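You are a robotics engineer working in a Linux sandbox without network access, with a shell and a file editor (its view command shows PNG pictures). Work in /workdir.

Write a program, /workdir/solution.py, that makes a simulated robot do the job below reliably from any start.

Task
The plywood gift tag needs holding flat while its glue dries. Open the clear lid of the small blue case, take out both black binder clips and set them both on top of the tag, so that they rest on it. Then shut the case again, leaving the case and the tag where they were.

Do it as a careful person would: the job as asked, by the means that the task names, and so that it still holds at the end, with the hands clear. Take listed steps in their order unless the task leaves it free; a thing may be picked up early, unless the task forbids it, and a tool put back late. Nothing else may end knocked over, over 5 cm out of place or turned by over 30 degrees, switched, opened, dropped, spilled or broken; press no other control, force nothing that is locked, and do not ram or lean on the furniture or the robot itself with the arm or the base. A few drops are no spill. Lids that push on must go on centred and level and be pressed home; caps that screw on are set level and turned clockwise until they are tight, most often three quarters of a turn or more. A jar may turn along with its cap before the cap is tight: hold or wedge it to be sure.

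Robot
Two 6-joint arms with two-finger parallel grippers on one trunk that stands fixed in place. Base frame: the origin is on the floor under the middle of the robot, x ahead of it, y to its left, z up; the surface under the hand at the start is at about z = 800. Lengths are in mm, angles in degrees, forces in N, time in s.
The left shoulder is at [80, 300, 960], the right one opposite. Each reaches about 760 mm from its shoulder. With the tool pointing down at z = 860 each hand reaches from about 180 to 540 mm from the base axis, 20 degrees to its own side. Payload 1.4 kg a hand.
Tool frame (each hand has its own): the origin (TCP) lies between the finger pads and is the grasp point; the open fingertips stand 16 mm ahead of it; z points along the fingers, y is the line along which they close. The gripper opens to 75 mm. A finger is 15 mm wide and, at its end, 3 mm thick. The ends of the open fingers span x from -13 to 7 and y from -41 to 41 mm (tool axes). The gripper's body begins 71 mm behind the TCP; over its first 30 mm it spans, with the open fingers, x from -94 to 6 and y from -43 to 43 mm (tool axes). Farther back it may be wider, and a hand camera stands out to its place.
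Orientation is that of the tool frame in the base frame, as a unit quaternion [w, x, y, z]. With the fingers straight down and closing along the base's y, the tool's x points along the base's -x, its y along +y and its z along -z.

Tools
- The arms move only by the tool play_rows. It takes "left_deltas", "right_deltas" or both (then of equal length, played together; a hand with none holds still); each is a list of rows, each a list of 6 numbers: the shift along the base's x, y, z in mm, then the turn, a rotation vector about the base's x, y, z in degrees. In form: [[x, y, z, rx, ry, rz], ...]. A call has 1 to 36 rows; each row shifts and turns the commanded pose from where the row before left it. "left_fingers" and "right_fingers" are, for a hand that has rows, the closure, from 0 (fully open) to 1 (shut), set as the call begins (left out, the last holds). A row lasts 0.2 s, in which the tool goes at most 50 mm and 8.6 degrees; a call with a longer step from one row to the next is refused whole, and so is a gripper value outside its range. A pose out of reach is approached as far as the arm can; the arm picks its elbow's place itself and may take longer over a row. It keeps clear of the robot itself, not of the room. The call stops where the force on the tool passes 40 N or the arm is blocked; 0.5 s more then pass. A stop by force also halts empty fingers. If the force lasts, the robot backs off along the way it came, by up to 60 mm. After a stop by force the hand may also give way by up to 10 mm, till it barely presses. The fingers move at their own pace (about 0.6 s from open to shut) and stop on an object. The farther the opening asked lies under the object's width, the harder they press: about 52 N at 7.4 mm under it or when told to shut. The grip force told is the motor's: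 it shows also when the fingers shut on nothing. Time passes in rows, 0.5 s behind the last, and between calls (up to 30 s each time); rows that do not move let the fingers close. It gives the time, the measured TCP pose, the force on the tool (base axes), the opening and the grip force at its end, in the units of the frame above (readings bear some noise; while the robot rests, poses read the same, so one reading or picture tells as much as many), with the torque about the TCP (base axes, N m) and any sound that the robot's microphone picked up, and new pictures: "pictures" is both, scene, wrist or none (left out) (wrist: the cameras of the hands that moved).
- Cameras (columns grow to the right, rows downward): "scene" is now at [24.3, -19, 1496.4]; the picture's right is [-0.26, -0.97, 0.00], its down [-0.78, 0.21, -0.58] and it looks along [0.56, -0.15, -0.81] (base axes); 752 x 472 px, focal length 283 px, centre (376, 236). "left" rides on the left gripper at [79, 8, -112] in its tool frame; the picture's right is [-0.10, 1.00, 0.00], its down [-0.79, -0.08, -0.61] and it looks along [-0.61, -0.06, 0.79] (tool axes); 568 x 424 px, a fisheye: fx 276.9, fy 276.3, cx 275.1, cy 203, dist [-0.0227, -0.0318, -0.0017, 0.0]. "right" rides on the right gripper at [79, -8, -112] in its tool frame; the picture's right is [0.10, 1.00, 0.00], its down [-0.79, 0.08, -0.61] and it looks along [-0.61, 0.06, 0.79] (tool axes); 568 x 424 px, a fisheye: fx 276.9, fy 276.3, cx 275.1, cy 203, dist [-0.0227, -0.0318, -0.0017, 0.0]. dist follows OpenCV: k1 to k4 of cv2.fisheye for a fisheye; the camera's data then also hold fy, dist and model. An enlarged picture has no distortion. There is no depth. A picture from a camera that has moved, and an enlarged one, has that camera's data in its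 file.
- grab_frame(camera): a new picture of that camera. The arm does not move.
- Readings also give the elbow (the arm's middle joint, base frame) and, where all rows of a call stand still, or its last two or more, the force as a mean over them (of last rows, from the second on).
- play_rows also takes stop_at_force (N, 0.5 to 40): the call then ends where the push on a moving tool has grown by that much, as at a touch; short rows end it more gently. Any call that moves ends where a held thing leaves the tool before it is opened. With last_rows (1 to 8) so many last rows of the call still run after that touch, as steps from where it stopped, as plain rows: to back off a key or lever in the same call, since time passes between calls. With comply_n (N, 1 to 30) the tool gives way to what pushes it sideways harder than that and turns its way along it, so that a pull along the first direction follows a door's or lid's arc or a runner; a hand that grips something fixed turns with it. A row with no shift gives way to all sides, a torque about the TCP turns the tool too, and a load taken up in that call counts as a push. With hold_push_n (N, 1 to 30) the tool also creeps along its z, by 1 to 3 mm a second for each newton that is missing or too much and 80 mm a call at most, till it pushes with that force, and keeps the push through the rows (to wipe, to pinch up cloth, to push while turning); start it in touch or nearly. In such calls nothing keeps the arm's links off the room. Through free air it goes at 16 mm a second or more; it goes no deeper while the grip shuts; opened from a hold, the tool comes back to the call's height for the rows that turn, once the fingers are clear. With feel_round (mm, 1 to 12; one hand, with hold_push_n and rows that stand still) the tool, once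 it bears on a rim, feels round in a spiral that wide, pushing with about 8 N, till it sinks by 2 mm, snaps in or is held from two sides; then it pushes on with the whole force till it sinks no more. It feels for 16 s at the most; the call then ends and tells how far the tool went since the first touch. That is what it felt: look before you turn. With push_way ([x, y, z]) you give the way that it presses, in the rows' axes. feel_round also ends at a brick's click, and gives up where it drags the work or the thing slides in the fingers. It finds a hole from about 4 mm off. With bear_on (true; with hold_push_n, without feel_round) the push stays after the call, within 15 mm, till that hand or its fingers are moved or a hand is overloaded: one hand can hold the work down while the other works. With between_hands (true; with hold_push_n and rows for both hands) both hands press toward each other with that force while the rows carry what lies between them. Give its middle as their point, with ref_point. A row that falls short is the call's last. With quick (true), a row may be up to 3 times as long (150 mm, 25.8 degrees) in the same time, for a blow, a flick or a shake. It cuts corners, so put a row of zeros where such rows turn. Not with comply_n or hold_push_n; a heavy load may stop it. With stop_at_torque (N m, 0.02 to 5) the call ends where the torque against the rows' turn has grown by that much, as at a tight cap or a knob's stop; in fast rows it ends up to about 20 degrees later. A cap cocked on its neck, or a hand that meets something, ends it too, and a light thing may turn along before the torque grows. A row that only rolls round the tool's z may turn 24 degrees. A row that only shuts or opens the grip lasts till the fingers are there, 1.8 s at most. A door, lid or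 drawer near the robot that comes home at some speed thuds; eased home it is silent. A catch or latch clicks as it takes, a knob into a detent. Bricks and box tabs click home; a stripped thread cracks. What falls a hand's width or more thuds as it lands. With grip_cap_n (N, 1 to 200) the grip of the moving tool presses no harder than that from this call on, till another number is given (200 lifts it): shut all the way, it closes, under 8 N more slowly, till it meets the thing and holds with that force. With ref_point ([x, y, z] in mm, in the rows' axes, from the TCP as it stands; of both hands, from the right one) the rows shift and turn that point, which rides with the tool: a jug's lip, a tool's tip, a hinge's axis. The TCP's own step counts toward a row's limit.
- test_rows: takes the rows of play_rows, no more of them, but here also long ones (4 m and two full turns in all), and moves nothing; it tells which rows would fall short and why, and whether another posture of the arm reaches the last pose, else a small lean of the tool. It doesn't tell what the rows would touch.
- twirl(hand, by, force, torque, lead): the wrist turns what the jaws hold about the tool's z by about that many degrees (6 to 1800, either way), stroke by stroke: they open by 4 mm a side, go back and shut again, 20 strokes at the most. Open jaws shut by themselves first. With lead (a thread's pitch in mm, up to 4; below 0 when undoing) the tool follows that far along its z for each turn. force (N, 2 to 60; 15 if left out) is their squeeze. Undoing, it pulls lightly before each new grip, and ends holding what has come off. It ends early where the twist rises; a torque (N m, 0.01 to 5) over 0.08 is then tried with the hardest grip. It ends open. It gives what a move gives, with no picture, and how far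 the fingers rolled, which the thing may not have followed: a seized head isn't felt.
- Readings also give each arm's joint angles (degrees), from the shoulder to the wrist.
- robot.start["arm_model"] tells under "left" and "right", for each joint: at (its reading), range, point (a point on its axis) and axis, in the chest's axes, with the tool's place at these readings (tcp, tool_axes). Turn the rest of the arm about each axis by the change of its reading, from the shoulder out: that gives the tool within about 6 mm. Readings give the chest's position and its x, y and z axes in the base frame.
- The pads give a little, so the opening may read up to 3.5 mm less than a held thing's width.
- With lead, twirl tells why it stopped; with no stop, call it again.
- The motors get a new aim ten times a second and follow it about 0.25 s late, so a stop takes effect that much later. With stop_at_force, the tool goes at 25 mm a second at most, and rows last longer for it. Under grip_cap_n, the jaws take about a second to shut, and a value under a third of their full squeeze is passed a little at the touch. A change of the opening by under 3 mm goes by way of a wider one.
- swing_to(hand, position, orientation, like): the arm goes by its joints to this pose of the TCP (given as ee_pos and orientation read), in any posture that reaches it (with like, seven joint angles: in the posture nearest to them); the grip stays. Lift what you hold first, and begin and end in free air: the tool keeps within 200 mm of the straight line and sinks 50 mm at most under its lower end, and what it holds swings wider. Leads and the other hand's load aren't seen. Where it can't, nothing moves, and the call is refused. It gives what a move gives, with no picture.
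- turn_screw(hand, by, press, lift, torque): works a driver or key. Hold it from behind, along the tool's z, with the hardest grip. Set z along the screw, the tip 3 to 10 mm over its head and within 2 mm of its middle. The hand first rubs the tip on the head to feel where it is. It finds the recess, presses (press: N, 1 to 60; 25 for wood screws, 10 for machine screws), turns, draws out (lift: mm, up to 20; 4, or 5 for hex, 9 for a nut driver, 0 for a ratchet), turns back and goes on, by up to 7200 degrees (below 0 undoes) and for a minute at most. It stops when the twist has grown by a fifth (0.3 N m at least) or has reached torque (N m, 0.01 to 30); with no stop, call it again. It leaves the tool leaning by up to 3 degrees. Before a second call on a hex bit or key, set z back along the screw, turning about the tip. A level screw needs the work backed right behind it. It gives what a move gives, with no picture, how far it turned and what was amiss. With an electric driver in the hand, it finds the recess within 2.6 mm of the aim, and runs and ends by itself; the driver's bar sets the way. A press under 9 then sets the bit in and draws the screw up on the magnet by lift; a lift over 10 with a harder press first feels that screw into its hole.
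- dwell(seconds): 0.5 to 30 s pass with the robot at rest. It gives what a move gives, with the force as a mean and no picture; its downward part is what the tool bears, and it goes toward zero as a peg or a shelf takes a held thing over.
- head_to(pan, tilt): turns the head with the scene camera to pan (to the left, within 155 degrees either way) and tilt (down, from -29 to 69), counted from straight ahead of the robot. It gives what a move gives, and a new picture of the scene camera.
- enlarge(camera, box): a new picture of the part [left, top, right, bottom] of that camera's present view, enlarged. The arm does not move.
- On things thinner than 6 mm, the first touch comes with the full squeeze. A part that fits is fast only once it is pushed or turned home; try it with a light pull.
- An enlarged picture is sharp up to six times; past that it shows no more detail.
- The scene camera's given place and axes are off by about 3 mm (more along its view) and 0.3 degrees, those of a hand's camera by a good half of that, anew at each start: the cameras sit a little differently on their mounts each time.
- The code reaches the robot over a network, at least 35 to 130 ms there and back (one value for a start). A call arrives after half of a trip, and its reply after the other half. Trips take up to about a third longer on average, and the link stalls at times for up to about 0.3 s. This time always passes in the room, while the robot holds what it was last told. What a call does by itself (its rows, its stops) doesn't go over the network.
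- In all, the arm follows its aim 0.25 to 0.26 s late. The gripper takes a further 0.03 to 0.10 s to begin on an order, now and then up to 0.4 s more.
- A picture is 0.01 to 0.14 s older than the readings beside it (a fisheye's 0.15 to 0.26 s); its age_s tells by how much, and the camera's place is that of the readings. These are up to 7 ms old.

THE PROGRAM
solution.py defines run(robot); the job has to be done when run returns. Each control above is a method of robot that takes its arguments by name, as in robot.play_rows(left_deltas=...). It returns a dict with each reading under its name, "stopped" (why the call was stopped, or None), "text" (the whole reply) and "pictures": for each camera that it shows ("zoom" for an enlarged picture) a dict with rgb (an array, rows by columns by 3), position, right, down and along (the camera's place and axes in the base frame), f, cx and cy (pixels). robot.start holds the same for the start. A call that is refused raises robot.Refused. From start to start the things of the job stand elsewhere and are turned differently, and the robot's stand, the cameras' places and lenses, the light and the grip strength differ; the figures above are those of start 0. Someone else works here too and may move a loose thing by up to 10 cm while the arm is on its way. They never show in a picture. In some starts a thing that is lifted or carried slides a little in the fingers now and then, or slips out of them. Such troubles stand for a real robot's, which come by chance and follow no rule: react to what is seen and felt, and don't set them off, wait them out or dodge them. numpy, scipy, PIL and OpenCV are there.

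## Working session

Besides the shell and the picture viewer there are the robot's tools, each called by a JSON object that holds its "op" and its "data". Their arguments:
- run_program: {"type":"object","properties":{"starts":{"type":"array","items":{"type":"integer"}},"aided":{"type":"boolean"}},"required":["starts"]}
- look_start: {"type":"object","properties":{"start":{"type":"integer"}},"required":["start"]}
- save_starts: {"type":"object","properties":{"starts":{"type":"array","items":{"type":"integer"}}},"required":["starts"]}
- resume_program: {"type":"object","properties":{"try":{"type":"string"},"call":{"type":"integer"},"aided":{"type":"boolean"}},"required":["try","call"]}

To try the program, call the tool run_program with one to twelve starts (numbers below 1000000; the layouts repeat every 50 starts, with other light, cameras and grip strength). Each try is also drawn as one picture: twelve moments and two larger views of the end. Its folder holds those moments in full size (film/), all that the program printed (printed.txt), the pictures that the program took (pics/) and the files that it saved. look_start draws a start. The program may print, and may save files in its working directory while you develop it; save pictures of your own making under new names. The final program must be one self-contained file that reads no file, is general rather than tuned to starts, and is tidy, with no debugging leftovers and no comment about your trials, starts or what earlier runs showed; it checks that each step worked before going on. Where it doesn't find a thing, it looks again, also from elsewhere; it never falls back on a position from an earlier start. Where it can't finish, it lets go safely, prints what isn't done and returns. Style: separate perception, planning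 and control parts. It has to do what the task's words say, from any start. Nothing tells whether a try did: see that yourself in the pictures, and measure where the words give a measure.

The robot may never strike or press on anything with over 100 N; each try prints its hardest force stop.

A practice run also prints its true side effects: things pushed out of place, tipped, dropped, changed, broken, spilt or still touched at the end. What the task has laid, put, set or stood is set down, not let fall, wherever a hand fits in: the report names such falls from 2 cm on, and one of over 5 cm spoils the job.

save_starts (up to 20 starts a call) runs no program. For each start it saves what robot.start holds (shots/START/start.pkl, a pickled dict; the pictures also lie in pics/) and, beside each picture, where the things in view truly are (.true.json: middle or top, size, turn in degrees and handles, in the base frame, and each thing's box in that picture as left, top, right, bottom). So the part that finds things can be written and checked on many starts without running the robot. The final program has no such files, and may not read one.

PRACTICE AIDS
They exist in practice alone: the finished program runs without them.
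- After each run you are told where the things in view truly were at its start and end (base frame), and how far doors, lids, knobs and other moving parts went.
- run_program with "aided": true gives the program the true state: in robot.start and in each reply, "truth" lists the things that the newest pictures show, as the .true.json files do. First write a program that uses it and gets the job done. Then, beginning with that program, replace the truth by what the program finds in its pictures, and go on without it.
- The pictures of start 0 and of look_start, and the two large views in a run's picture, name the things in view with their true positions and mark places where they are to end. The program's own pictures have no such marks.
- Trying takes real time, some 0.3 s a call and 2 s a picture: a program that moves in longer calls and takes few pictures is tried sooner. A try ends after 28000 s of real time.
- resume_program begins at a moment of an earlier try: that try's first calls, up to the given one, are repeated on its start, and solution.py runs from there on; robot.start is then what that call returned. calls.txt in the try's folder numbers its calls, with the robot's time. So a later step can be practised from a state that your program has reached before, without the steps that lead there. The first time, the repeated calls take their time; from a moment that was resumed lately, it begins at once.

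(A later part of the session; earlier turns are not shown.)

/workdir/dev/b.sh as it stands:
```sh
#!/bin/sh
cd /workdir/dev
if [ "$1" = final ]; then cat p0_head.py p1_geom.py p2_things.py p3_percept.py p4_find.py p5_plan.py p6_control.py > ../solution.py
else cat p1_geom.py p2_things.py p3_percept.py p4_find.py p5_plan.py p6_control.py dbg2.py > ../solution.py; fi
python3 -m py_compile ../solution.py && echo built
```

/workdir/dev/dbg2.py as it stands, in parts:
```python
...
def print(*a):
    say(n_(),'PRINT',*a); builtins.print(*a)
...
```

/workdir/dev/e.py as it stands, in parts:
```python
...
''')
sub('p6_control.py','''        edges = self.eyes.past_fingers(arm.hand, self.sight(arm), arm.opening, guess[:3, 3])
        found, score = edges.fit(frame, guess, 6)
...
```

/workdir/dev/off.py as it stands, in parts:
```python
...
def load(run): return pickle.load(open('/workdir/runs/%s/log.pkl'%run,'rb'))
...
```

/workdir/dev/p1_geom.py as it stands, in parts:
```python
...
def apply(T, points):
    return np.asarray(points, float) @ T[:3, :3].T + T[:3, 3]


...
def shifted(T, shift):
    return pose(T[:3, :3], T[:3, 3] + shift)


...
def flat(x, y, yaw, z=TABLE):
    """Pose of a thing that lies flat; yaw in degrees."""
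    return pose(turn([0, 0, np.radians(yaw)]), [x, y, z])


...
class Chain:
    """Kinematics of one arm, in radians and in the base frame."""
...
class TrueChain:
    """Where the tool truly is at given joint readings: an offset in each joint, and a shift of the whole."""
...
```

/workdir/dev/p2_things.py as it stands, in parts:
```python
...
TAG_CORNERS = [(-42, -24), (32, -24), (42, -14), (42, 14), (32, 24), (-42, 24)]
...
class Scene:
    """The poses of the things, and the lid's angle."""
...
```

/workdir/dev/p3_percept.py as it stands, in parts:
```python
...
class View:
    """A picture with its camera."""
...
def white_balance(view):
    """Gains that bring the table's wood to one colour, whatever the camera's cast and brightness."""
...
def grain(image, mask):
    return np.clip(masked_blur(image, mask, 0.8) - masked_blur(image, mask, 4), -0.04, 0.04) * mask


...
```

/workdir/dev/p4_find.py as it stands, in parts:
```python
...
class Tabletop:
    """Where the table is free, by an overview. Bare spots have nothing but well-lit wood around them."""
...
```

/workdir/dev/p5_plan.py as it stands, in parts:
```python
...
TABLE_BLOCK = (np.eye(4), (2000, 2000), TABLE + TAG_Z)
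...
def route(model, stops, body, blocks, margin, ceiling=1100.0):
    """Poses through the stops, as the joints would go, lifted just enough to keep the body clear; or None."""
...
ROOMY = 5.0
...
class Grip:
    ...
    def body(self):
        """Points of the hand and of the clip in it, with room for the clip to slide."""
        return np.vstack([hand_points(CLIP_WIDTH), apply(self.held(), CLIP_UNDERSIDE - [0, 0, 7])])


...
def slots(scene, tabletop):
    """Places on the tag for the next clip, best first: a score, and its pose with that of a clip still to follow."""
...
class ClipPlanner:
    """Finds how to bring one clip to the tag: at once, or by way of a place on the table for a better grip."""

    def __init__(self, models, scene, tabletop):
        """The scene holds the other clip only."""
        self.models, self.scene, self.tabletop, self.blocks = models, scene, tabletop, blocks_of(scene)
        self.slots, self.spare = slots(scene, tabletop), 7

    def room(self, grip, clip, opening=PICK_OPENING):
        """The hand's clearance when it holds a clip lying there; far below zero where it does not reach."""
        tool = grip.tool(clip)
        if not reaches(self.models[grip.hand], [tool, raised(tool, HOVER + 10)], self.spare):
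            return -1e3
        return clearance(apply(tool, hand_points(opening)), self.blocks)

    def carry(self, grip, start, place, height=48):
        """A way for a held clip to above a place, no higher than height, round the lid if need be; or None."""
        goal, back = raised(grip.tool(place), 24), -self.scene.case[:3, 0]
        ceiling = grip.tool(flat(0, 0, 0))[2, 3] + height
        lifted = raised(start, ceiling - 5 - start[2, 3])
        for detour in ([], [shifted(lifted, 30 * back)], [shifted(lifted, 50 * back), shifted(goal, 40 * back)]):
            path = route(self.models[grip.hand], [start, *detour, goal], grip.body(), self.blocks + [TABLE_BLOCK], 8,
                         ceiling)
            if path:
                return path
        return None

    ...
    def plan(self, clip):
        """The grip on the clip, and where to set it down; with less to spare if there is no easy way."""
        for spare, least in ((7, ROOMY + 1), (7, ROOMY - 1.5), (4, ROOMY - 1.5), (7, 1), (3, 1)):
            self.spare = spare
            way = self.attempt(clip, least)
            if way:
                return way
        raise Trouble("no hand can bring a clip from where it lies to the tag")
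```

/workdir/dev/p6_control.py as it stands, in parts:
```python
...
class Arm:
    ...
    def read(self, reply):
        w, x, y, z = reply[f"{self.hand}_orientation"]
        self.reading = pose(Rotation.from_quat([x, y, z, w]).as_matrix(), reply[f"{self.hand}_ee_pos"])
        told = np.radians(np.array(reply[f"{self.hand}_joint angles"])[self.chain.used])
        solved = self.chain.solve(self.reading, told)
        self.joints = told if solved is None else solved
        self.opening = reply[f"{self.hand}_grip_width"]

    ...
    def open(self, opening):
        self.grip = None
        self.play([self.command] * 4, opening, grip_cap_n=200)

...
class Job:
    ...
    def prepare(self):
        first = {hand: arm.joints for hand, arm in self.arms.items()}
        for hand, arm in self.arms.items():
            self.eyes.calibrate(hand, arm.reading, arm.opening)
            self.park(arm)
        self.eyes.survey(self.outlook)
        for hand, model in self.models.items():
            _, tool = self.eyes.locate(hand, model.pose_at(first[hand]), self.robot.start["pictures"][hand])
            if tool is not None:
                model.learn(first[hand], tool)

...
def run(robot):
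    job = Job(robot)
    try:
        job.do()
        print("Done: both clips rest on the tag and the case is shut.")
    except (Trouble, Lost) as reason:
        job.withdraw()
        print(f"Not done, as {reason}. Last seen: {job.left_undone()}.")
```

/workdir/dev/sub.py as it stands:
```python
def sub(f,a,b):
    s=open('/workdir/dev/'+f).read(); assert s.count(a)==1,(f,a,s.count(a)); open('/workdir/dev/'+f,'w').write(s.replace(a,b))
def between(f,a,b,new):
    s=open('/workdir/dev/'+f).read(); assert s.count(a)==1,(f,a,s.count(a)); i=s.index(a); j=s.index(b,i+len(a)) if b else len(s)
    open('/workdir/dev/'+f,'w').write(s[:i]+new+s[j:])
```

```bash
cd /workdir/dev; python3 - <<'E'
exec(open('sub.py').read())
sub('p5_plan.py','''    """Finds how to bring one clip to the tag: at once, or by way of a place on the table for a better grip."""

''','''    """Finds how to bring one clip to the tag: at once, or by way of a place on the table for a better grip."""

    # Degrees to spare in the joints, mm to spare on the way, and the least score of the place on the tag.
    DEMANDS = ((7, 8, ROOMY + 1), (7, 8, ROOMY - 1.5), (4, 8, ROOMY - 1.5), (7, 8, 1), (3, 8, 1), (3, 1, 1))

''')
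sub('p5_plan.py','''        self.slots, self.spare = slots(scene, tabletop), 7
''','''        self.slots = slots(scene, tabletop)
        self.spare, self.margin, _ = self.DEMANDS[0]
''')
sub('p5_plan.py','''            path = route(self.models[grip.hand], [start, *detour, goal], grip.body(), self.blocks + [TABLE_BLOCK], 8,
                         ceiling)
''','''            path = route(self.models[grip.hand], [start, *detour, goal], grip.body(), self.blocks + [TABLE_BLOCK],
                         self.margin, ceiling)
''')
sub('p5_plan.py','''        for spare, least in ((7, ROOMY + 1), (7, ROOMY - 1.5), (4, ROOMY - 1.5), (7, 1), (3, 1)):
            self.spare = spare
''','''        for spare, margin, least in self.DEMANDS:
            self.spare, self.margin = spare, margin
''')
sub('p6_control.py','except (Trouble, Lost) as reason:','except (Trouble, Lost, robot.Refused) as reason:')
E
cat > p0_head.py <<'E'
"""Opens the blue case, sets its two binder clips on the plywood tag, and shuts the case again.

Perception  The head camera finds the case, the lid's angle, the tag and the clips, and maps the table's wood grain.
            A hand's camera matches that grain to tell where the hand truly is.
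Planning    Chooses hand, grip and way for the lid and for each clip, within reach and clear of the other things.
Control     Looks, does the step that the scene calls for, and looks again, till the job is seen to be done.

Lengths are in mm and poses are 4 x 4 matrices in the base frame, unless said otherwise.
"""

E
cat t35.py; cat > t58.py <<'E'
exec(open('off.py').read())
log=load('029_start10'); notes=pickle.load(open('../runs/029_start10/notes.pkl','rb'))
k=[k for kind,i,k in notes if kind=='examine'][-1]; sc=Scene(**k['scene'])
models={h:TrueChain(Chain(log[0][2],h)) for h in ('left','right')}
v=View([r for n,kk,r in log if n=='enlarge'][-1]['pictures']['zoom'],white_balance(View(log[0][2]['pictures']['scene'])),k['advance'])
p=ClipPlanner(models,replace(sc,clips=sc.clips[1:]),Tabletop(v)); t=time.time()
g,pl=p.plan(sc.clips[0]); print(g,pl[:3,3],p.spare,p.margin,p.room(g,sc.clips[0]),time.time()-t)
E
python3 t58.py
```

```text
# offline: whole job's travels, with random joint faults
exec(open('off.py').read())
from multiprocessing import Pool
def one(s):
    rng=np.random.default_rng(s+SEED)
    st=pickle.load(open('../shots/%d/start.pkl'%s,'rb')); models={h:TrueChain(Chain(st,h)) for h in ('left','right')}
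    for m in models.values(): m.fault=np.r_[np.radians(rng.normal(size=6)*[.4,.4,.6,2.5,2.5,2.5]),np.zeros(3)]
    tr=json.load(open(glob.glob('../shots/%d/pics/*scene*.true.json'%s)[0]))['things']
    t=[t for t in tr if 'gift' in t['name']][0]; c=[t for t in tr if t['name']=='clip case'][0]
    case=flat(c['centre'][0]+3,c['centre'][1],0); tag=flat(*t['centre'][:2],t['yaw']+180)
    sc=Scene(case,0,tag,[case@flat(0,y,5,2) for y in (-25,25)]); t0=time.time(); msg='%2d %s %s'%(s,case[:2,3],tag[:2,3])
    bare=lattice(np.arange(case[0,3]-105,case[0,3]+65,20),np.arange(-260,260,20),[800])
    class TT:
        free=staticmethod(lambda P: not ((P[:,0]>case[0,3]+100)&(P[:,1]<case[1,3]-394+305)).any())
    TT.bare=bare
    def park(h): return tool_pose((360,380 if h=='left' else -380,900),0,0)
    def go(h,a,b,o):
        p=passage(models[h],a,b,o,blocks_of(sc))
        if p is None: return 'X!'
        c=min(clearance(apply(T,hand_points(o)),blocks_of(sc)) for T in p)
        return '.' if c>11 else '(%d)'%c
    def stroke(k):
        h,p=plan_stroke(models,case,k); path=k.path(case,h,p)
        m=' %s%d'%(h[0],p)+go(h,park(h),lookout(case),48)+go(h,lookout(case),path[0],48); sc.lid=k.lid
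        return m+go(h,raised(path[-1],HOVER),park(h),48)
    try:
        msg+=stroke(opening_stroke(0)); sc.lid=103
        for n in range(6):
            loose=[k for k in sc.clips if not rests_on(tag,k)]
            if not loose: break
            loose.sort(key=lambda k:(in_case(case,k[:3,3]),np.linalg.norm(k[:3,3]-tag[:3,3])))
            rest=replace(sc,clips=[k for k in sc.clips if k is not loose[0]]); P=ClipPlanner(models,rest,TT); g,pl=P.plan(loose[0])
            sl=slack(tag,apply(pl,FOOTING))
            msg+=' | %s%d/%d r%.0f '%(g.hand[0],g.pitch,g.heading,min(9,P.room(g,loose[0])))+('s%.0f d%.0f'%(sl,np.linalg.norm(pl[:2,3]-tag[:2,3])) if sl>0 else 'R')
            msg+=('' if P.spare==7 else ' SPARE')+('' if TT.free(apply(pl,FOOTING)) else ' MAT')+go(g.hand,park(g.hand),raised(g.tool(loose[0]),HOVER+10),41)
            sc.clips=rest.clips+[pl]
            msg+=go(g.hand,raised(g.tool(pl),HOVER),park(g.hand),38)
        msg+=stroke(closing_stroke(103))+stroke(closing_stroke(72))
    except Trouble as e: msg+=' FAIL %s'%e
    return msg+' t%.0f'%(time.time()-t0)
SEED=int(sys.argv[1])
if __name__=='__main__':
    with Pool(2) as p:
        for m in p.imap(one,[int(a) for a in sys.argv[2:]] or range(35)): print(m.replace('.]',']').replace('. ',' ',2),flush=True)
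Grip(hand='right', pitch=25, heading=0, sag=0.0) [ 598.5 -108.3  803. ] 3 1 -1.0631032222649979 129.97580337524414
```

```bash
cd /workdir/dev; sed -e 's/^    sc=Scene(case,0,tag/    tag=moved(case,tag,rng); sc=Scene(case,0,tag/' t35.py > t59.py; python3 - <<'E'
s=open('/workdir/dev/t59.py').read()
s=s.replace('def one(s):','''def moved(case,tag,rng):
    while True:
        a=rng.uniform(0,6.28); T=shifted(tag,rng.uniform(60,100)*np.array([np.cos(a),np.sin(a),0]))@flat(0,0,rng.uniform(-20,20),0)
        P=apply(T,np.c_[TAG_CORNERS,np.zeros(6)]); Q=P-case[:3,3]
        if Q[:,0].min()>-140 and Q[:,0].max()<100 and (np.abs(Q[:,:2])-(55,60)).max(1).min()>15: return T
def one(s):''')
open('/workdir/dev/t59.py','w').write(s)
E
time timeout 570 python3 t59.py 5 | cut -c1-170
```

```text
 0 [438 100] [ 352.2 -136.5] l60.. | l20/0 r3 s7 d23.. | l20/0 r7 s7 d16.. l25... l30... t5
 1 [538 100] [ 502.3 -237 ] l60... | l20/0 r3 R.. | r20/0 r9 s7 d23.. | l25/0 r5 R.. | r20/0 r9 s7 d17.. l45... l30... t12
 2 [538 150] [449.7 -29.2] l60.. | l20/0 r3 s6 d26.. | l20/0 r7 s8 d16.. l45... l30... t5
 3 [438 100] [410.8 -75.2] l60.. | l20/0 r3 s7 d23.. | l20/0 r7 s7 d18.. l25... l30... t5
 4 [538 150] [ 546.5 -177 ] l60... | l20/0 r3 R.. | r20/0 r9 s7 d23.. | l25/0 r5 R.. | r25/0 r9 s7 d16.. l45... l30... t11
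 5 [538  50] [532  -98.9] l60... | r30/0 r1 s5 d27.. | l20/0 r7 R.. | r20/0 r9 s6 d18.. l50... l40... t9
 6 [538 100] [ 449.2 -164.9] l60.. | l20/0 r3 R.. | r20/0 r9 s7 d23.. | l20/0 r7 R.. | r20/0 r9 s7 d17.. l45... l35... t11
 7 [488  50] [435.6 -88.3] l60.. | r20/0 r3 s7 d23.. | l25/0 r5 s6 d26.. l45... l30... t6
 8 [538 150] [552.4  19.4] l60.. | l20/0 r3 R.. | l30/0 r9 s5 d27.. | l20/0 r7 s6 d19.. l45... l30... t10
 9 [488  50] [ 510.7 -164.1] l60.. | r20/0 r3 s6 d31.. | l25/0 r5 R.. | r20/0 r9 s8 d16.. l40... l30... t10
10 [538  50] [498.7 -77.3] l60.. | l30/0 r1 s7 d23.. | l20/0 r7 R.. | l30/0 r9 s7 d25.. l55... l40... t9
11 [438 100] [ 483.2 -130.1] l60.. | r20/0 r3 s7 d23.. | l20/0 r7 R.. | r20/0 r9 s7 d18.. l25... l30... t8
12 [438 100] [ 447.3 -187.6] l60.. | r20/0 r3 s7 d23.. | l20/0 r7 R.. | r20/0 r9 s7 d16.. l25... l30... t8
13 [538 150] [583.7 -56.7] l60.. | l20/0 r3 R.. | r40/0 r9 s6 d30.. | l25/0 r5 R.. | r35/0 r9 s10 d13.. l45... l30... t16
14 [538 100] [548.5 -70.7] l60.. | l20/0 r3 R.. | r30/0 r9 s7 d23.. | l20/0 r7 R.. | r20/0 r9 s7 d16.. l45... l35... t12
15 [488  50] [ 444.9 -122.4] l60.. | r20/0 r3 s7 d23.. | l25/0 r5 s7 d16.. l45... l30... t6
16 [438 150] [ 481.3 -176.3] l60.. | l20/0 r3 R.. | r20/0 r9 s7 d23.. | l20/0 r7 R.. | r20/0 r9 s7 d23.. l20... l30... t10
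17 [488  50] [ 423.6 -103.5] l60.. | r20/0 r3 s7 d23.. | l25/0 r5 s7 d27.. l40... l30... t6
18 [538 100] [542  -94.5] l60... | l20/0 r3 R.. | r20/0 r9 s7 d23.. | l20/0 r7 R.. | r20/0 r9 s7 d16.. l45... l35... t11
19 [538 100] [ 573.9 -126.1] l60.. | l20/0 r3 R.. | r25/0 r9 s6 d31.. | l25/0 r5 R.. | r30/0 r9 s8 d15.. l45... l35... t14
20 [438 100] [350.4 -16.7] l60.. | l20/0 r3 s7 d23.. | l20/0 r7 s7 d18.. l25... l30... t5
21 [538 100] [499.6 -40.5] l60.. | l20/0 r3 R.. | r20/0 r9 s7 d23.. | l20/0 r7 R.. | r20/0 r9 s7 d25.. l45... l35... t11
22 [488 100] [ 541.9 -101.7] l60.. | l20/0 r3 R.. | r30/0 r9 s7 d23.. | l25/0 r5 R.. | r20/0 r9 s7 d18.. l35... l30... t11
23 [538  50] [ 572.5 -298.5] l60.. | r30/0 r1 s7 d28.. | l25/0 r5 R.. | r20/0 r9 s7 d22.. l50... l40... t14
24 [538  50] [ 575.9 -221.5] l60.. | r30/0 r1 s5 d27.. | l25/0 r5 R.. | r20/0 r9 s6 d18.. l50... l40... t11
25 [488 150] [ 422.7 -109.7] l60.. | l20/0 r3 R.. | r20/0 r9 s7 d23.. | l20/0 r7 s7 d16.. l35... l30... t7
26 [488 150] [450.8 -26.7] l60.. | l20/0 r3 s7 d23.. | l20/0 r7 s7 d25.. l35... l30... t5
27 [438 100] [434.1 -51.5] l60.. | l20/0 r3 s7 d23.. | l20/0 r7 s7 d25.. l25... l30... t6
28 [488 100] [ 509.9 -141 ] l60... | l20/0 r3 R.. | r20/0 r9 s7 d23.. | l25/0 r5 R.. | r20/0 r9 s7 d17.. l35... l30... t11
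29 [488 150] [ 396.4 -168 ] l60... | l20/0 r3 R.. | r20/0 r9 s7 d23.. | l20/0 r7 R.. | r20/0 r9 s7 d17.. l35... l30... t10
30 [538 150] [ 499.4 -120.2] l60.. | l20/0 r3 R.. | r20/0 r9 s7 d23.. | l20/0 r7 R.. | r25/0 r9 s7 d18.. l45... l30... t10
31 [438 150] [453.8 -73.1] l60.. | l20/0 r3 s7 d23.. | l20/0 r7 s7 d25.. l25... l30... t6
32 [488 100] [400.1 -87.5] l60.. | l20/0 r3 s7 d23.. | l20/0 r7 s7 d18.. l35... l30... t5
33 [488 100] [ 478.9 -125.9] l60.. | l20/0 r3 R.. | r20/0 r9 s7 d23.. | l20/0 r7 R.. | r20/0 r9 s8 d19.. l35... l30... t10
34 [438 100] [408  -36.5] l60... | l20/0 r3 s7 d23.. | l20/0 r7 s7 d16.. l25... l30... t5
real	2m36.494s
user	5m4.537s
sys	0m3.981s
```

```bash
cd /workdir/dev; ./b.sh
```

```text
built
```

{"op": "run_program", "data": {"starts": [8,79,110,62,75,72,103,14], "aided": true}}

```text
start 8: the program ran to its end; ended at 231 s after 104 calls; force stops 0; side effects: none; picture: runs/030_start8/film.png
truly, at the start (base frame, mm): clip case lid middle [534.0, 150.0, 831.0], turned to -0.0 degrees (shut 0.0, open 120.0); binder clip middle [535.0, 175.0, 811.0], turned -85.0 degrees; plywood gift tag middle [485.0, -19.0, 801.0], turned 158.0 degrees; binder clip middle [535.0, 125.0, 811.0], turned -85.0 degrees; clip case middle [535.0, 150.0, 815.0], turned -90.0 degrees; grey ink pad lid middle [679.0, -422.0, 820.0], turned 2.0 degrees; grey ink pad middle [679.0, -422.0, 814.0], turned 2.0 degrees; stamps drawer middle [598.0, 415.0, 618.0], slid to 0.0 (shut 0.0, open 340.0); embosser crank middle [757.0, 375.0, 870.0], turned to 0.0 degrees (shut 0.0, open 360.0); masking tape strip middle [792.0, -274.0, 813.0], turned -90.0 degrees; background stamp middle [820.0, -413.0, 817.0], turned -89.0 degrees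; inks drawer middle [598.0, 415.0, 514.0], slid to 0.0 (shut 0.0, open 340.0); card panel middle [817.0, -166.0, 810.0], its own corners [[746.0, -113.0, 810.0], [748.0, -222.0, 810.0], [889.0, -219.0, 810.0], [887.0, -110.0, 810.0]], 100% lying open
truly, at the end (base frame, mm): clip case lid middle [540.0, 153.0, 831.0], turned to -0.0 degrees (shut 0.0, open 120.0); binder clip middle [440.0, -86.0, 811.0], turned -161.0 degrees; plywood gift tag middle [461.0, -87.0, 801.0], turned 177.0 degrees; binder clip middle [482.0, -81.0, 811.0], turned -4.0 degrees; clip case middle [542.0, 153.0, 815.0], turned -89.0 degrees; grey ink pad lid middle [679.0, -422.0, 820.0], turned 2.0 degrees; grey ink pad middle [679.0, -422.0, 814.0], turned 2.0 degrees; stamps drawer middle [598.0, 415.0, 618.0], slid to 0.0 (shut 0.0, open 340.0); embosser crank middle [757.0, 375.0, 870.0], turned to 0.0 degrees (shut 0.0, open 360.0); masking tape strip middle [792.0, -274.0, 813.0], turned -90.0 degrees; inks drawer middle [598.0, 415.0, 514.0], slid to 0.0 (shut 0.0, open 340.0)
truly, parts that move: clip case lid turns from 0 (shut) to 120 (open) degrees: -0 at the start, -0 to 106.6 on the way, -0 at the end; stamps drawer slides from 0 (shut) to 340 (open) mm: 0 at the start, 0 to 0 on the way, 0 at the end; embosser crank turns from 0 (shut) to 360 (open) degrees: 0 at the start, 0 to 0 on the way, 0 at the end; inks drawer slides from 0 (shut) to 340 (open) mm: 0 at the start, 0 to 0 on the way, 0 at the end; embossing folder leaf turns from 0 (shut) to 112 (open) degrees: -0 at the start, -0 to -0 on the way, -0 at the end; embosser platform slides from 0 (shut) to 252 (open) mm: 0 at the start, 0 to 0 on the way, 0 at the end
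Done: both clips rest on the tag and the case is shut.

start 79: the program ran to its end; ended at 197 s after 86 calls; force stops 0; side effects: none; picture: runs/030_start79/film.png
truly, at the start (base frame, mm): clip case lid middle [484.0, 150.0, 831.0], turned to -0.0 degrees (shut 0.0, open 120.0); binder clip middle [485.0, 175.0, 811.0], turned -85.0 degrees; plywood gift tag middle [392.0, -101.0, 801.0], turned -131.0 degrees; binder clip middle [485.0, 125.0, 811.0], turned -85.0 degrees; clip case middle [485.0, 150.0, 815.0], turned -90.0 degrees; grey ink pad lid middle [629.0, -422.0, 820.0], turned 2.0 degrees; grey ink pad middle [629.0, -422.0, 814.0], turned 2.0 degrees; embosser crank middle [707.0, 375.0, 870.0], turned to 0.0 degrees (shut 0.0, open 360.0); stamps drawer middle [548.0, 415.0, 618.0], slid to 0.0 (shut 0.0, open 340.0); masking tape strip middle [742.0, -274.0, 813.0], turned -90.0 degrees; background stamp middle [770.0, -413.0, 817.0], turned -89.0 degrees; card panel middle [767.0, -166.0, 810.0], its own corners [[696.0, -113.0, 810.0], [698.0, -222.0, 810.0], [839.0, -219.0, 810.0], [837.0, -110.0, 810.0]], 100% lying open; stamping press lid middle [799.0, -396.0, 812.0], turned to 181.0 degrees (shut 0.0, open 181.0); foam pad middle [799.0, -405.0, 807.0], its own corners [[686.0, -327.0, 807.0], [694.0, -493.0, 806.0], [912.0, -482.0, 807.0], [904.0, -317.0, 807.0]], 100% lying open; glass craft mat middle [808.0, -244.0, 802.0], turned -90.0 degrees; scrap paper sheet middle [798.0, -188.0, 809.0], its own corners [[689.0, -106.0, 809.0], [690.0, -271.0, 809.0], [907.0, -270.0, 809.0], [906.0, -104.0, 809.0]], 100% lying open
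truly, at the end (base frame, mm): clip case lid middle [497.0, 153.0, 831.0], turned to -0.0 degrees (shut 0.0, open 120.0); binder clip middle [379.0, -121.0, 811.0], turned -119.0 degrees; plywood gift tag middle [392.0, -102.0, 801.0], turned -130.0 degrees; binder clip middle [412.0, -88.0, 811.0], turned -130.0 degrees; clip case middle [498.0, 153.0, 815.0], turned -89.0 degrees; grey ink pad lid middle [629.0, -422.0, 820.0], turned 2.0 degrees; grey ink pad middle [629.0, -422.0, 814.0], turned 2.0 degrees; stamps drawer middle [548.0, 415.0, 618.0], slid to 0.0 (shut 0.0, open 340.0); embosser crank middle [707.0, 375.0, 870.0], turned to 0.0 degrees (shut 0.0, open 360.0); masking tape strip middle [742.0, -274.0, 813.0], turned -90.0 degrees; background stamp middle [770.0, -413.0, 817.0], turned -89.0 degrees; inks drawer middle [548.0, 415.0, 514.0], slid to 0.0 (shut 0.0, open 340.0)
truly, parts that move: clip case lid turns from 0 (shut) to 120 (open) degrees: -0 at the start, -0 to 106.6 on the way, -0 at the end; embosser crank turns from 0 (shut) to 360 (open) degrees: 0 at the start, 0 to 0 on the way, 0 at the end; stamps drawer slides from 0 (shut) to 340 (open) mm: 0 at the start, 0 to 0 on the way, 0 at the end; stamping press lid turns from 0 (shut) to 181 (open) degrees: 181 at the start, 181 to 181 on the way, 181 at the end; inks drawer slides from 0 (shut) to 340 (open) mm: 0 at the start, 0 to 0 on the way, 0 at the end; embossing folder leaf turns from 0 (shut) to 112 (open) degrees: -0 at the start, -0 to -0 on the way, -0 at the end; embosser platform slides from 0 (shut) to 252 (open) mm: 0 at the start, 0 to 0 on the way, 0 at the end
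Done: both clips rest on the tag and the case is shut.

start 110: the program ran to its end; ended at 233 s after 96 calls; force stops 0; side effects: none; picture: runs/030_start110/film.png
truly, at the start (base frame, mm): clip case lid middle [534.0, 50.0, 831.0], turned to -0.0 degrees (shut 0.0, open 120.0); binder clip middle [535.0, 75.0, 811.0], turned -85.0 degrees; plywood gift tag middle [582.0, -125.0, 801.0], turned 55.0 degrees; binder clip middle [535.0, 25.0, 811.0], turned -85.0 degrees; clip case middle [535.0, 50.0, 815.0], turned -90.0 degrees; stamps drawer middle [598.0, 315.0, 618.0], slid to 0.0 (shut 0.0, open 340.0); embosser crank middle [757.0, 275.0, 870.0], turned to 0.0 degrees (shut 0.0, open 360.0); grey ink pad lid middle [679.0, -522.0, 820.0], turned 2.0 degrees; grey ink pad middle [679.0, -522.0, 814.0], turned 2.0 degrees; masking tape strip middle [792.0, -374.0, 813.0], turned -90.0 degrees; inks drawer middle [598.0, 315.0, 514.0], slid to 0.0 (shut 0.0, open 340.0); card panel middle [817.0, -266.0, 810.0], its own corners [[746.0, -213.0, 810.0], [748.0, -322.0, 810.0], [889.0, -319.0, 810.0], [887.0, -210.0, 810.0]], 100% lying open
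truly, at the end (base frame, mm): clip case lid middle [538.0, 52.0, 831.0], turned to -0.0 degrees (shut 0.0, open 120.0); binder clip middle [578.0, -139.0, 811.0], turned -85.0 degrees; plywood gift tag middle [582.0, -125.0, 801.0], turned 55.0 degrees; binder clip middle [605.0, -109.0, 811.0], turned -87.0 degrees; grey ink pad lid middle [679.0, -522.0, 820.0], turned 2.0 degrees; grey ink pad middle [679.0, -522.0, 814.0], turned 2.0 degrees; stamps drawer middle [598.0, 315.0, 618.0], slid to 0.0 (shut 0.0, open 340.0); clip case middle [539.0, 52.0, 815.0], turned -89.0 degrees; embosser crank middle [757.0, 275.0, 870.0], turned to 0.0 degrees (shut 0.0, open 360.0); masking tape strip middle [792.0, -374.0, 813.0], turned -90.0 degrees
truly, parts that move: clip case lid turns from 0 (shut) to 120 (open) degrees: -0 at the start, -0 to 106 on the way, -0 at the end; stamps drawer slides from 0 (shut) to 340 (open) mm: 0 at the start, 0 to 0 on the way, 0 at the end; embosser crank turns from 0 (shut) to 360 (open) degrees: 0 at the start, 0 to 0 on the way, 0 at the end; inks drawer slides from 0 (shut) to 340 (open) mm: 0 at the start, 0 to 0 on the way, 0 at the end; embossing folder leaf turns from 0 (shut) to 112 (open) degrees: -0 at the start, -0 to -0 on the way, -0 at the end; embosser platform slides from 0 (shut) to 252 (open) mm: 0 at the start, 0 to 0 on the way, 0 at the end
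Done: both clips rest on the tag and the case is shut.

start 62: the program ran to its end; ended at 201 s after 90 calls; force stops 0; side effects: none; picture: runs/030_start62/film.png
truly, at the start (base frame, mm): clip case lid middle [434.0, 100.0, 831.0], turned to -0.0 degrees (shut 0.0, open 120.0); binder clip middle [435.0, 125.0, 811.0], turned -85.0 degrees; plywood gift tag middle [354.0, -186.0, 801.0], turned 116.0 degrees; binder clip middle [435.0, 75.0, 811.0], turned -85.0 degrees; clip case middle [435.0, 100.0, 815.0], turned -90.0 degrees; grey ink pad lid middle [579.0, -472.0, 820.0], turned 2.0 degrees; grey ink pad middle [579.0, -472.0, 814.0], turned 2.0 degrees; embosser crank middle [657.0, 325.0, 870.0], turned to 0.0 degrees (shut 0.0, open 360.0); stamps drawer middle [498.0, 365.0, 618.0], slid to 0.0 (shut 0.0, open 340.0); masking tape strip middle [692.0, -324.0, 813.0], turned -90.0 degrees; card panel middle [717.0, -216.0, 810.0], its own corners [[646.0, -163.0, 810.0], [648.0, -272.0, 810.0], [789.0, -269.0, 810.0], [787.0, -160.0, 810.0]], 100% lying open; scrap paper sheet middle [748.0, -238.0, 809.0], its own corners [[639.0, -156.0, 809.0], [640.0, -321.0, 809.0], [857.0, -320.0, 809.0], [856.0, -154.0, 809.0]], 100% lying open; stamping press middle [748.0, -240.0, 812.0], turned -90.0 degrees; background stamp middle [720.0, -463.0, 817.0], turned -89.0 degrees; glass craft mat middle [758.0, -294.0, 802.0], turned -90.0 degrees; stamping press lid middle [749.0, -446.0, 812.0], turned to 181.0 degrees (shut 0.0, open 181.0)
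truly, at the end (base frame, mm): clip case lid middle [438.0, 99.0, 831.0], turned to -0.0 degrees (shut 0.0, open 120.0); binder clip middle [348.0, -172.0, 811.0], turned -114.0 degrees; plywood gift tag middle [354.0, -186.0, 801.0], turned 116.0 degrees; binder clip middle [369.0, -204.0, 811.0], turned -61.0 degrees; grey ink pad lid middle [579.0, -472.0, 820.0], turned 2.0 degrees; grey ink pad middle [579.0, -472.0, 814.0], turned 2.0 degrees; embosser crank middle [657.0, 325.0, 870.0], turned to 0.0 degrees (shut 0.0, open 360.0); clip case middle [439.0, 99.0, 815.0], turned -89.0 degrees; stamps drawer middle [498.0, 365.0, 618.0], slid to 0.0 (shut 0.0, open 340.0); masking tape strip middle [692.0, -324.0, 813.0], turned -90.0 degrees; background stamp middle [720.0, -463.0, 817.0], turned -89.0 degrees; card panel middle [717.0, -216.0, 810.0], its own corners [[646.0, -163.0, 810.0], [648.0, -272.0, 810.0], [789.0, -269.0, 810.0], [787.0, -160.0, 810.0]], 100% lying open; stamping press lid middle [749.0, -446.0, 812.0], turned to 181.0 degrees (shut 0.0, open 181.0); foam pad middle [749.0, -455.0, 807.0], its own corners [[636.0, -377.0, 807.0], [644.0, -543.0, 806.0], [862.0, -532.0, 807.0], [854.0, -367.0, 807.0]], 100% lying open; inks drawer middle [498.0, 365.0, 514.0], slid to 0.0 (shut 0.0, open 340.0); glass craft mat middle [758.0, -294.0, 802.0], turned -90.0 degrees
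truly, parts that move: clip case lid turns from 0 (shut) to 120 (open) degrees: -0 at the start, -0 to 105.3 on the way, -0 at the end; embosser crank turns from 0 (shut) to 360 (open) degrees: 0 at the start, 0 to 0 on the way, 0 at the end; stamps drawer slides from 0 (shut) to 340 (open) mm: 0 at the start, 0 to 0 on the way, 0 at the end; stamping press lid turns from 0 (shut) to 181 (open) degrees: 181 at the start, 181 to 181 on the way, 181 at the end; inks drawer slides from 0 (shut) to 340 (open) mm: 0 at the start, 0 to 0 on the way, 0 at the end; embossing folder leaf turns from 0 (shut) to 112 (open) degrees: -0 at the start, -0 to -0 on the way, -0 at the end; embosser platform slides from 0 (shut) to 252 (open) mm: 0 at the start, 0 to 0 on the way, 0 at the end
Done: both clips rest on the tag and the case is shut.

start 75: the program ran to its end; ended at 173 s after 76 calls; force stops 0; side effects: none; picture: runs/030_start75/film.png
truly, at the start (base frame, mm): clip case lid middle [484.0, 150.0, 831.0], turned to -0.0 degrees (shut 0.0, open 120.0); binder clip middle [485.0, 175.0, 811.0], turned -85.0 degrees; plywood gift tag middle [361.0, -66.0, 801.0], turned 74.0 degrees; binder clip middle [485.0, 125.0, 811.0], turned -85.0 degrees; clip case middle [485.0, 150.0, 815.0], turned -90.0 degrees; grey ink pad lid middle [629.0, -422.0, 820.0], turned 2.0 degrees; grey ink pad middle [629.0, -422.0, 814.0], turned 2.0 degrees; embosser crank middle [707.0, 375.0, 870.0], turned to 0.0 degrees (shut 0.0, open 360.0); stamps drawer middle [548.0, 415.0, 618.0], slid to 0.0 (shut 0.0, open 340.0); masking tape strip middle [742.0, -274.0, 813.0], turned -90.0 degrees; background stamp middle [770.0, -413.0, 817.0], turned -89.0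 degrees; card panel middle [767.0, -166.0, 810.0], its own corners [[696.0, -113.0, 810.0], [698.0, -222.0, 810.0], [839.0, -219.0, 810.0], [837.0, -110.0, 810.0]], 100% lying open; inks drawer middle [548.0, 415.0, 514.0], slid to 0.0 (shut 0.0, open 340.0); stamping press lid middle [799.0, -396.0, 812.0], turned to 181.0 degrees (shut 0.0, open 181.0); scrap paper sheet middle [798.0, -188.0, 809.0], its own corners [[689.0, -106.0, 809.0], [690.0, -271.0, 809.0], [907.0, -270.0, 809.0], [906.0, -104.0, 809.0]], 100% lying open; glass craft mat middle [808.0, -244.0, 802.0], turned -90.0 degrees
truly, at the end (base frame, mm): clip case lid middle [488.0, 152.0, 831.0], turned to -0.0 degrees (shut 0.0, open 120.0); binder clip middle [369.0, -50.0, 811.0], turned -144.0 degrees; plywood gift tag middle [361.0, -66.0, 801.0], turned 74.0 degrees; binder clip middle [361.0, -89.0, 811.0], turned -105.0 degrees; clip case middle [489.0, 152.0, 815.0], turned -90.0 degrees; grey ink pad lid middle [629.0, -422.0, 820.0], turned 2.0 degrees; grey ink pad middle [629.0, -422.0, 814.0], turned 2.0 degrees; stamps drawer middle [548.0, 415.0, 618.0], slid to 0.0 (shut 0.0, open 340.0); embosser crank middle [707.0, 375.0, 870.0], turned to 0.0 degrees (shut 0.0, open 360.0); masking tape strip middle [742.0, -274.0, 813.0], turned -90.0 degrees; background stamp middle [770.0, -413.0, 817.0], turned -89.0 degrees; inks drawer middle [548.0, 415.0, 514.0], slid to 0.0 (shut 0.0, open 340.0)
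truly, parts that move: clip case lid turns from 0 (shut) to 120 (open) degrees: -0 at the start, -0 to 104.8 on the way, -0 at the end; embosser crank turns from 0 (shut) to 360 (open) degrees: 0 at the start, 0 to 0 on the way, 0 at the end; stamps drawer slides from 0 (shut) to 340 (open) mm: 0 at the start, 0 to 0 on the way, 0 at the end; inks drawer slides from 0 (shut) to 340 (open) mm: 0 at the start, 0 to 0 on the way, 0 at the end; stamping press lid turns from 0 (shut) to 181 (open) degrees: 181 at the start, 181 to 181 on the way, 181 at the end; embossing folder leaf turns from 0 (shut) to 112 (open) degrees: -0 at the start, -0 to -0 on the way, -0 at the end; embosser platform slides from 0 (shut) to 252 (open) mm: 0 at the start, 0 to 0 on the way, 0 at the end
Done: both clips rest on the tag and the case is shut.

start 72: the program ran to its end; ended at 248 s after 106 calls; force stops 0; side effects: none; picture: runs/030_start72/film.png
truly, at the start (base frame, mm): clip case lid middle [484.0, 100.0, 831.0], turned to -0.0 degrees (shut 0.0, open 120.0); binder clip middle [485.0, 125.0, 811.0], turned -85.0 degrees; plywood gift tag middle [523.0, -26.0, 801.0], turned -133.0 degrees; binder clip middle [485.0, 75.0, 811.0], turned -85.0 degrees; clip case middle [485.0, 100.0, 815.0], turned -90.0 degrees; grey ink pad lid middle [629.0, -472.0, 820.0], turned 2.0 degrees; grey ink pad middle [629.0, -472.0, 814.0], turned 2.0 degrees; embosser crank middle [707.0, 325.0, 870.0], turned to 0.0 degrees (shut 0.0, open 360.0); stamps drawer middle [548.0, 365.0, 618.0], slid to 0.0 (shut 0.0, open 340.0); masking tape strip middle [742.0, -324.0, 813.0], turned -90.0 degrees; card panel middle [767.0, -216.0, 810.0], its own corners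 [[696.0, -163.0, 810.0], [698.0, -272.0, 810.0], [839.0, -269.0, 810.0], [837.0, -160.0, 810.0]], 100% lying open; inks drawer middle [548.0, 365.0, 514.0], slid to 0.0 (shut 0.0, open 340.0); background stamp middle [770.0, -463.0, 817.0], turned -89.0 degrees; scrap paper sheet middle [798.0, -238.0, 809.0], its own corners [[689.0, -156.0, 809.0], [690.0, -321.0, 809.0], [907.0, -320.0, 809.0], [906.0, -154.0, 809.0]], 100% lying open; stamping press middle [798.0, -240.0, 812.0], turned -90.0 degrees; glass craft mat middle [808.0, -294.0, 802.0], turned -90.0 degrees
truly, at the end (base frame, mm): clip case lid middle [488.0, 103.0, 831.0], turned to -0.0 degrees (shut 0.0, open 120.0); binder clip middle [508.0, -44.0, 811.0], turned -113.0 degrees; plywood gift tag middle [523.0, -26.0, 801.0], turned -133.0 degrees; binder clip middle [544.0, -11.0, 811.0], turned -122.0 degrees; grey ink pad lid middle [629.0, -472.0, 820.0], turned 2.0 degrees; grey ink pad middle [629.0, -472.0, 814.0], turned 2.0 degrees; clip case middle [489.0, 103.0, 815.0], turned -87.0 degrees; stamps drawer middle [548.0, 365.0, 618.0], slid to 0.0 (shut 0.0, open 340.0); embosser crank middle [707.0, 325.0, 870.0], turned to 0.0 degrees (shut 0.0, open 360.0); masking tape strip middle [742.0, -324.0, 813.0], turned -90.0 degrees; inks drawer middle [548.0, 365.0, 514.0], slid to 0.0 (shut 0.0, open 340.0); background stamp middle [770.0, -463.0, 817.0], turned -89.0 degrees
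truly, parts that move: clip case lid turns from 0 (shut) to 120 (open) degrees: -0 at the start, -0 to 106.9 on the way, -0 at the end; embosser crank turns from 0 (shut) to 360 (open) degrees: 0 at the start, 0 to 0 on the way, 0 at the end; stamps drawer slides from 0 (shut) to 340 (open) mm: 0 at the start, 0 to 0 on the way, 0 at the end; inks drawer slides from 0 (shut) to 340 (open) mm: 0 at the start, 0 to 0 on the way, 0 at the end; embossing folder leaf turns from 0 (shut) to 112 (open) degrees: -0 at the start, -0 to -0 on the way, -0 at the end; embosser platform slides from 0 (shut) to 252 (open) mm: 0 at the start, 0 to 0 on the way, 0 at the end
Done: both clips rest on the tag and the case is shut.

start 103: the program ran to its end; ended at 252 s after 108 calls; force stops 0; side effects: none; picture: runs/030_start103/film.png
truly, at the start (base frame, mm): clip case lid middle [434.0, 100.0, 831.0], turned to -0.0 degrees (shut 0.0, open 120.0); binder clip middle [435.0, 125.0, 811.0], turned -85.0 degrees; plywood gift tag middle [479.0, -23.0, 801.0], turned 60.0 degrees; binder clip middle [435.0, 75.0, 811.0], turned -85.0 degrees; clip case middle [435.0, 100.0, 815.0], turned -90.0 degrees; grey ink pad lid middle [579.0, -472.0, 820.0], turned 2.0 degrees; grey ink pad middle [579.0, -472.0, 814.0], turned 2.0 degrees; embosser crank middle [657.0, 325.0, 870.0], turned to 0.0 degrees (shut 0.0, open 360.0); stamps drawer middle [498.0, 365.0, 618.0], slid to 0.0 (shut 0.0, open 340.0); masking tape strip middle [692.0, -324.0, 813.0], turned -90.0 degrees; card panel middle [717.0, -216.0, 810.0], its own corners [[646.0, -163.0, 810.0], [648.0, -272.0, 810.0], [789.0, -269.0, 810.0], [787.0, -160.0, 810.0]], 100% lying open;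 scrap paper sheet middle [748.0, -238.0, 809.0], its own corners [[639.0, -156.0, 809.0], [640.0, -321.0, 809.0], [857.0, -320.0, 809.0], [856.0, -154.0, 809.0]], 100% lying open; stamping press middle [748.0, -240.0, 812.0], turned -90.0 degrees; background stamp middle [720.0, -463.0, 817.0], turned -89.0 degrees; glass craft mat middle [758.0, -294.0, 802.0], turned -90.0 degrees; stamping press lid middle [749.0, -446.0, 812.0], turned to 181.0 degrees (shut 0.0, open 181.0)
truly, at the end (base frame, mm): clip case lid middle [422.0, 114.0, 831.0], turned to -0.0 degrees (shut 0.0, open 120.0); binder clip middle [475.0, -39.0, 811.0], turned -80.0 degrees; plywood gift tag middle [479.0, -23.0, 801.0], turned 60.0 degrees; binder clip middle [489.0, 7.0, 811.0], turned 10.0 degrees; grey ink pad lid middle [579.0, -472.0, 820.0], turned 2.0 degrees; grey ink pad middle [579.0, -472.0, 814.0], turned 2.0 degrees; clip case middle [424.0, 114.0, 815.0], turned -93.0 degrees; embosser crank middle [657.0, 325.0, 870.0], turned to 0.0 degrees (shut 0.0, open 360.0); stamps drawer middle [498.0, 365.0, 618.0], slid to 0.0 (shut 0.0, open 340.0); masking tape strip middle [692.0, -324.0, 813.0], turned -90.0 degrees; background stamp middle [720.0, -463.0, 817.0], turned -89.0 degrees; card panel middle [717.0, -216.0, 810.0], its own corners [[646.0, -163.0, 810.0], [648.0, -272.0, 810.0], [789.0, -269.0, 810.0], [787.0, -160.0, 810.0]], 100% lying open; stamping press lid middle [749.0, -446.0, 812.0], turned to 181.0 degrees (shut 0.0, open 181.0); inks drawer middle [498.0, 365.0, 514.0], slid to 0.0 (shut 0.0, open 340.0); foam pad middle [749.0, -455.0, 807.0], its own corners [[636.0, -377.0, 807.0], [644.0, -543.0, 806.0], [862.0, -532.0, 807.0], [854.0, -367.0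, 807.0]], 100% lying open; glass craft mat middle [758.0, -294.0, 802.0], turned -90.0 degrees
truly, parts that move: clip case lid turns from 0 (shut) to 120 (open) degrees: -0 at the start, -0 to 120 on the way, -0 at the end; embosser crank turns from 0 (shut) to 360 (open) degrees: 0 at the start, 0 to 0 on the way, 0 at the end; stamps drawer slides from 0 (shut) to 340 (open) mm: 0 at the start, 0 to 0 on the way, 0 at the end; stamping press lid turns from 0 (shut) to 181 (open) degrees: 181 at the start, 181 to 181 on the way, 181 at the end; inks drawer slides from 0 (shut) to 340 (open) mm: 0 at the start, 0 to 0 on the way, 0 at the end; embossing folder leaf turns from 0 (shut) to 112 (open) degrees: -0 at the start, -0 to -0 on the way, -0 at the end; embosser platform slides from 0 (shut) to 252 (open) mm: 0 at the start, 0 to 0 on the way, 0 at the end
Looking again, as the clip is not where it was
Done: both clips rest on the tag and the case is shut.

start 14: the program ran to its end; ended at 231 s after 105 calls; force stops 0; side effects: none; picture: runs/030_start14/film.png
truly, at the start (base frame, mm): clip case lid middle [534.0, 100.0, 831.0], turned to -0.0 degrees (shut 0.0, open 120.0); binder clip middle [535.0, 125.0, 811.0], turned -85.0 degrees; plywood gift tag middle [472.0, -119.0, 801.0], turned 158.0 degrees; binder clip middle [535.0, 75.0, 811.0], turned -85.0 degrees; clip case middle [535.0, 100.0, 815.0], turned -90.0 degrees; grey ink pad lid middle [679.0, -472.0, 820.0], turned 2.0 degrees; grey ink pad middle [679.0, -472.0, 814.0], turned 2.0 degrees; stamps drawer middle [598.0, 365.0, 618.0], slid to 0.0 (shut 0.0, open 340.0); embosser crank middle [757.0, 325.0, 870.0], turned to 0.0 degrees (shut 0.0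, open 360.0); masking tape strip middle [792.0, -324.0, 813.0], turned -90.0 degrees; inks drawer middle [598.0, 365.0, 514.0], slid to 0.0 (shut 0.0, open 340.0); card panel middle [817.0, -216.0, 810.0], its own corners [[746.0, -163.0, 810.0], [748.0, -272.0, 810.0], [889.0, -269.0, 810.0], [887.0, -160.0, 810.0]], 100% lying open
truly, at the end (base frame, mm): clip case lid middle [540.0, 102.0, 831.0], turned to -0.0 degrees (shut 0.0, open 120.0); binder clip middle [450.0, -123.0, 811.0], turned -163.0 degrees; plywood gift tag middle [472.0, -119.0, 801.0], turned 157.0 degrees; binder clip middle [494.0, -121.0, 811.0], turned -21.0 degrees; clip case middle [541.0, 102.0, 815.0], turned -89.0 degrees; grey ink pad lid middle [679.0, -472.0, 820.0], turned 2.0 degrees; grey ink pad middle [679.0, -472.0, 814.0], turned 2.0 degrees; stamps drawer middle [598.0, 365.0, 618.0], slid to 0.0 (shut 0.0, open 340.0); embosser crank middle [757.0, 325.0, 870.0], turned to 0.0 degrees (shut 0.0, open 360.0)
truly, parts that move: clip case lid turns from 0 (shut) to 120 (open) degrees: -0 at the start, -0 to 105.3 on the way, -0 at the end; stamps drawer slides from 0 (shut) to 340 (open) mm: 0 at the start, 0 to 0 on the way, 0 at the end; embosser crank turns from 0 (shut) to 360 (open) degrees: 0 at the start, 0 to 0 on the way, 0 at the end; inks drawer slides from 0 (shut) to 340 (open) mm: 0 at the start, 0 to 0 on the way, 0 at the end; embossing folder leaf turns from 0 (shut) to 112 (open) degrees: -0 at the start, -0 to -0 on the way, -0 at the end; embosser platform slides from 0 (shut) to 252 (open) mm: 0 at the start, 0 to 0 on the way, 0 at the end
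Done: both clips rest on the tag and the case is shut.
```

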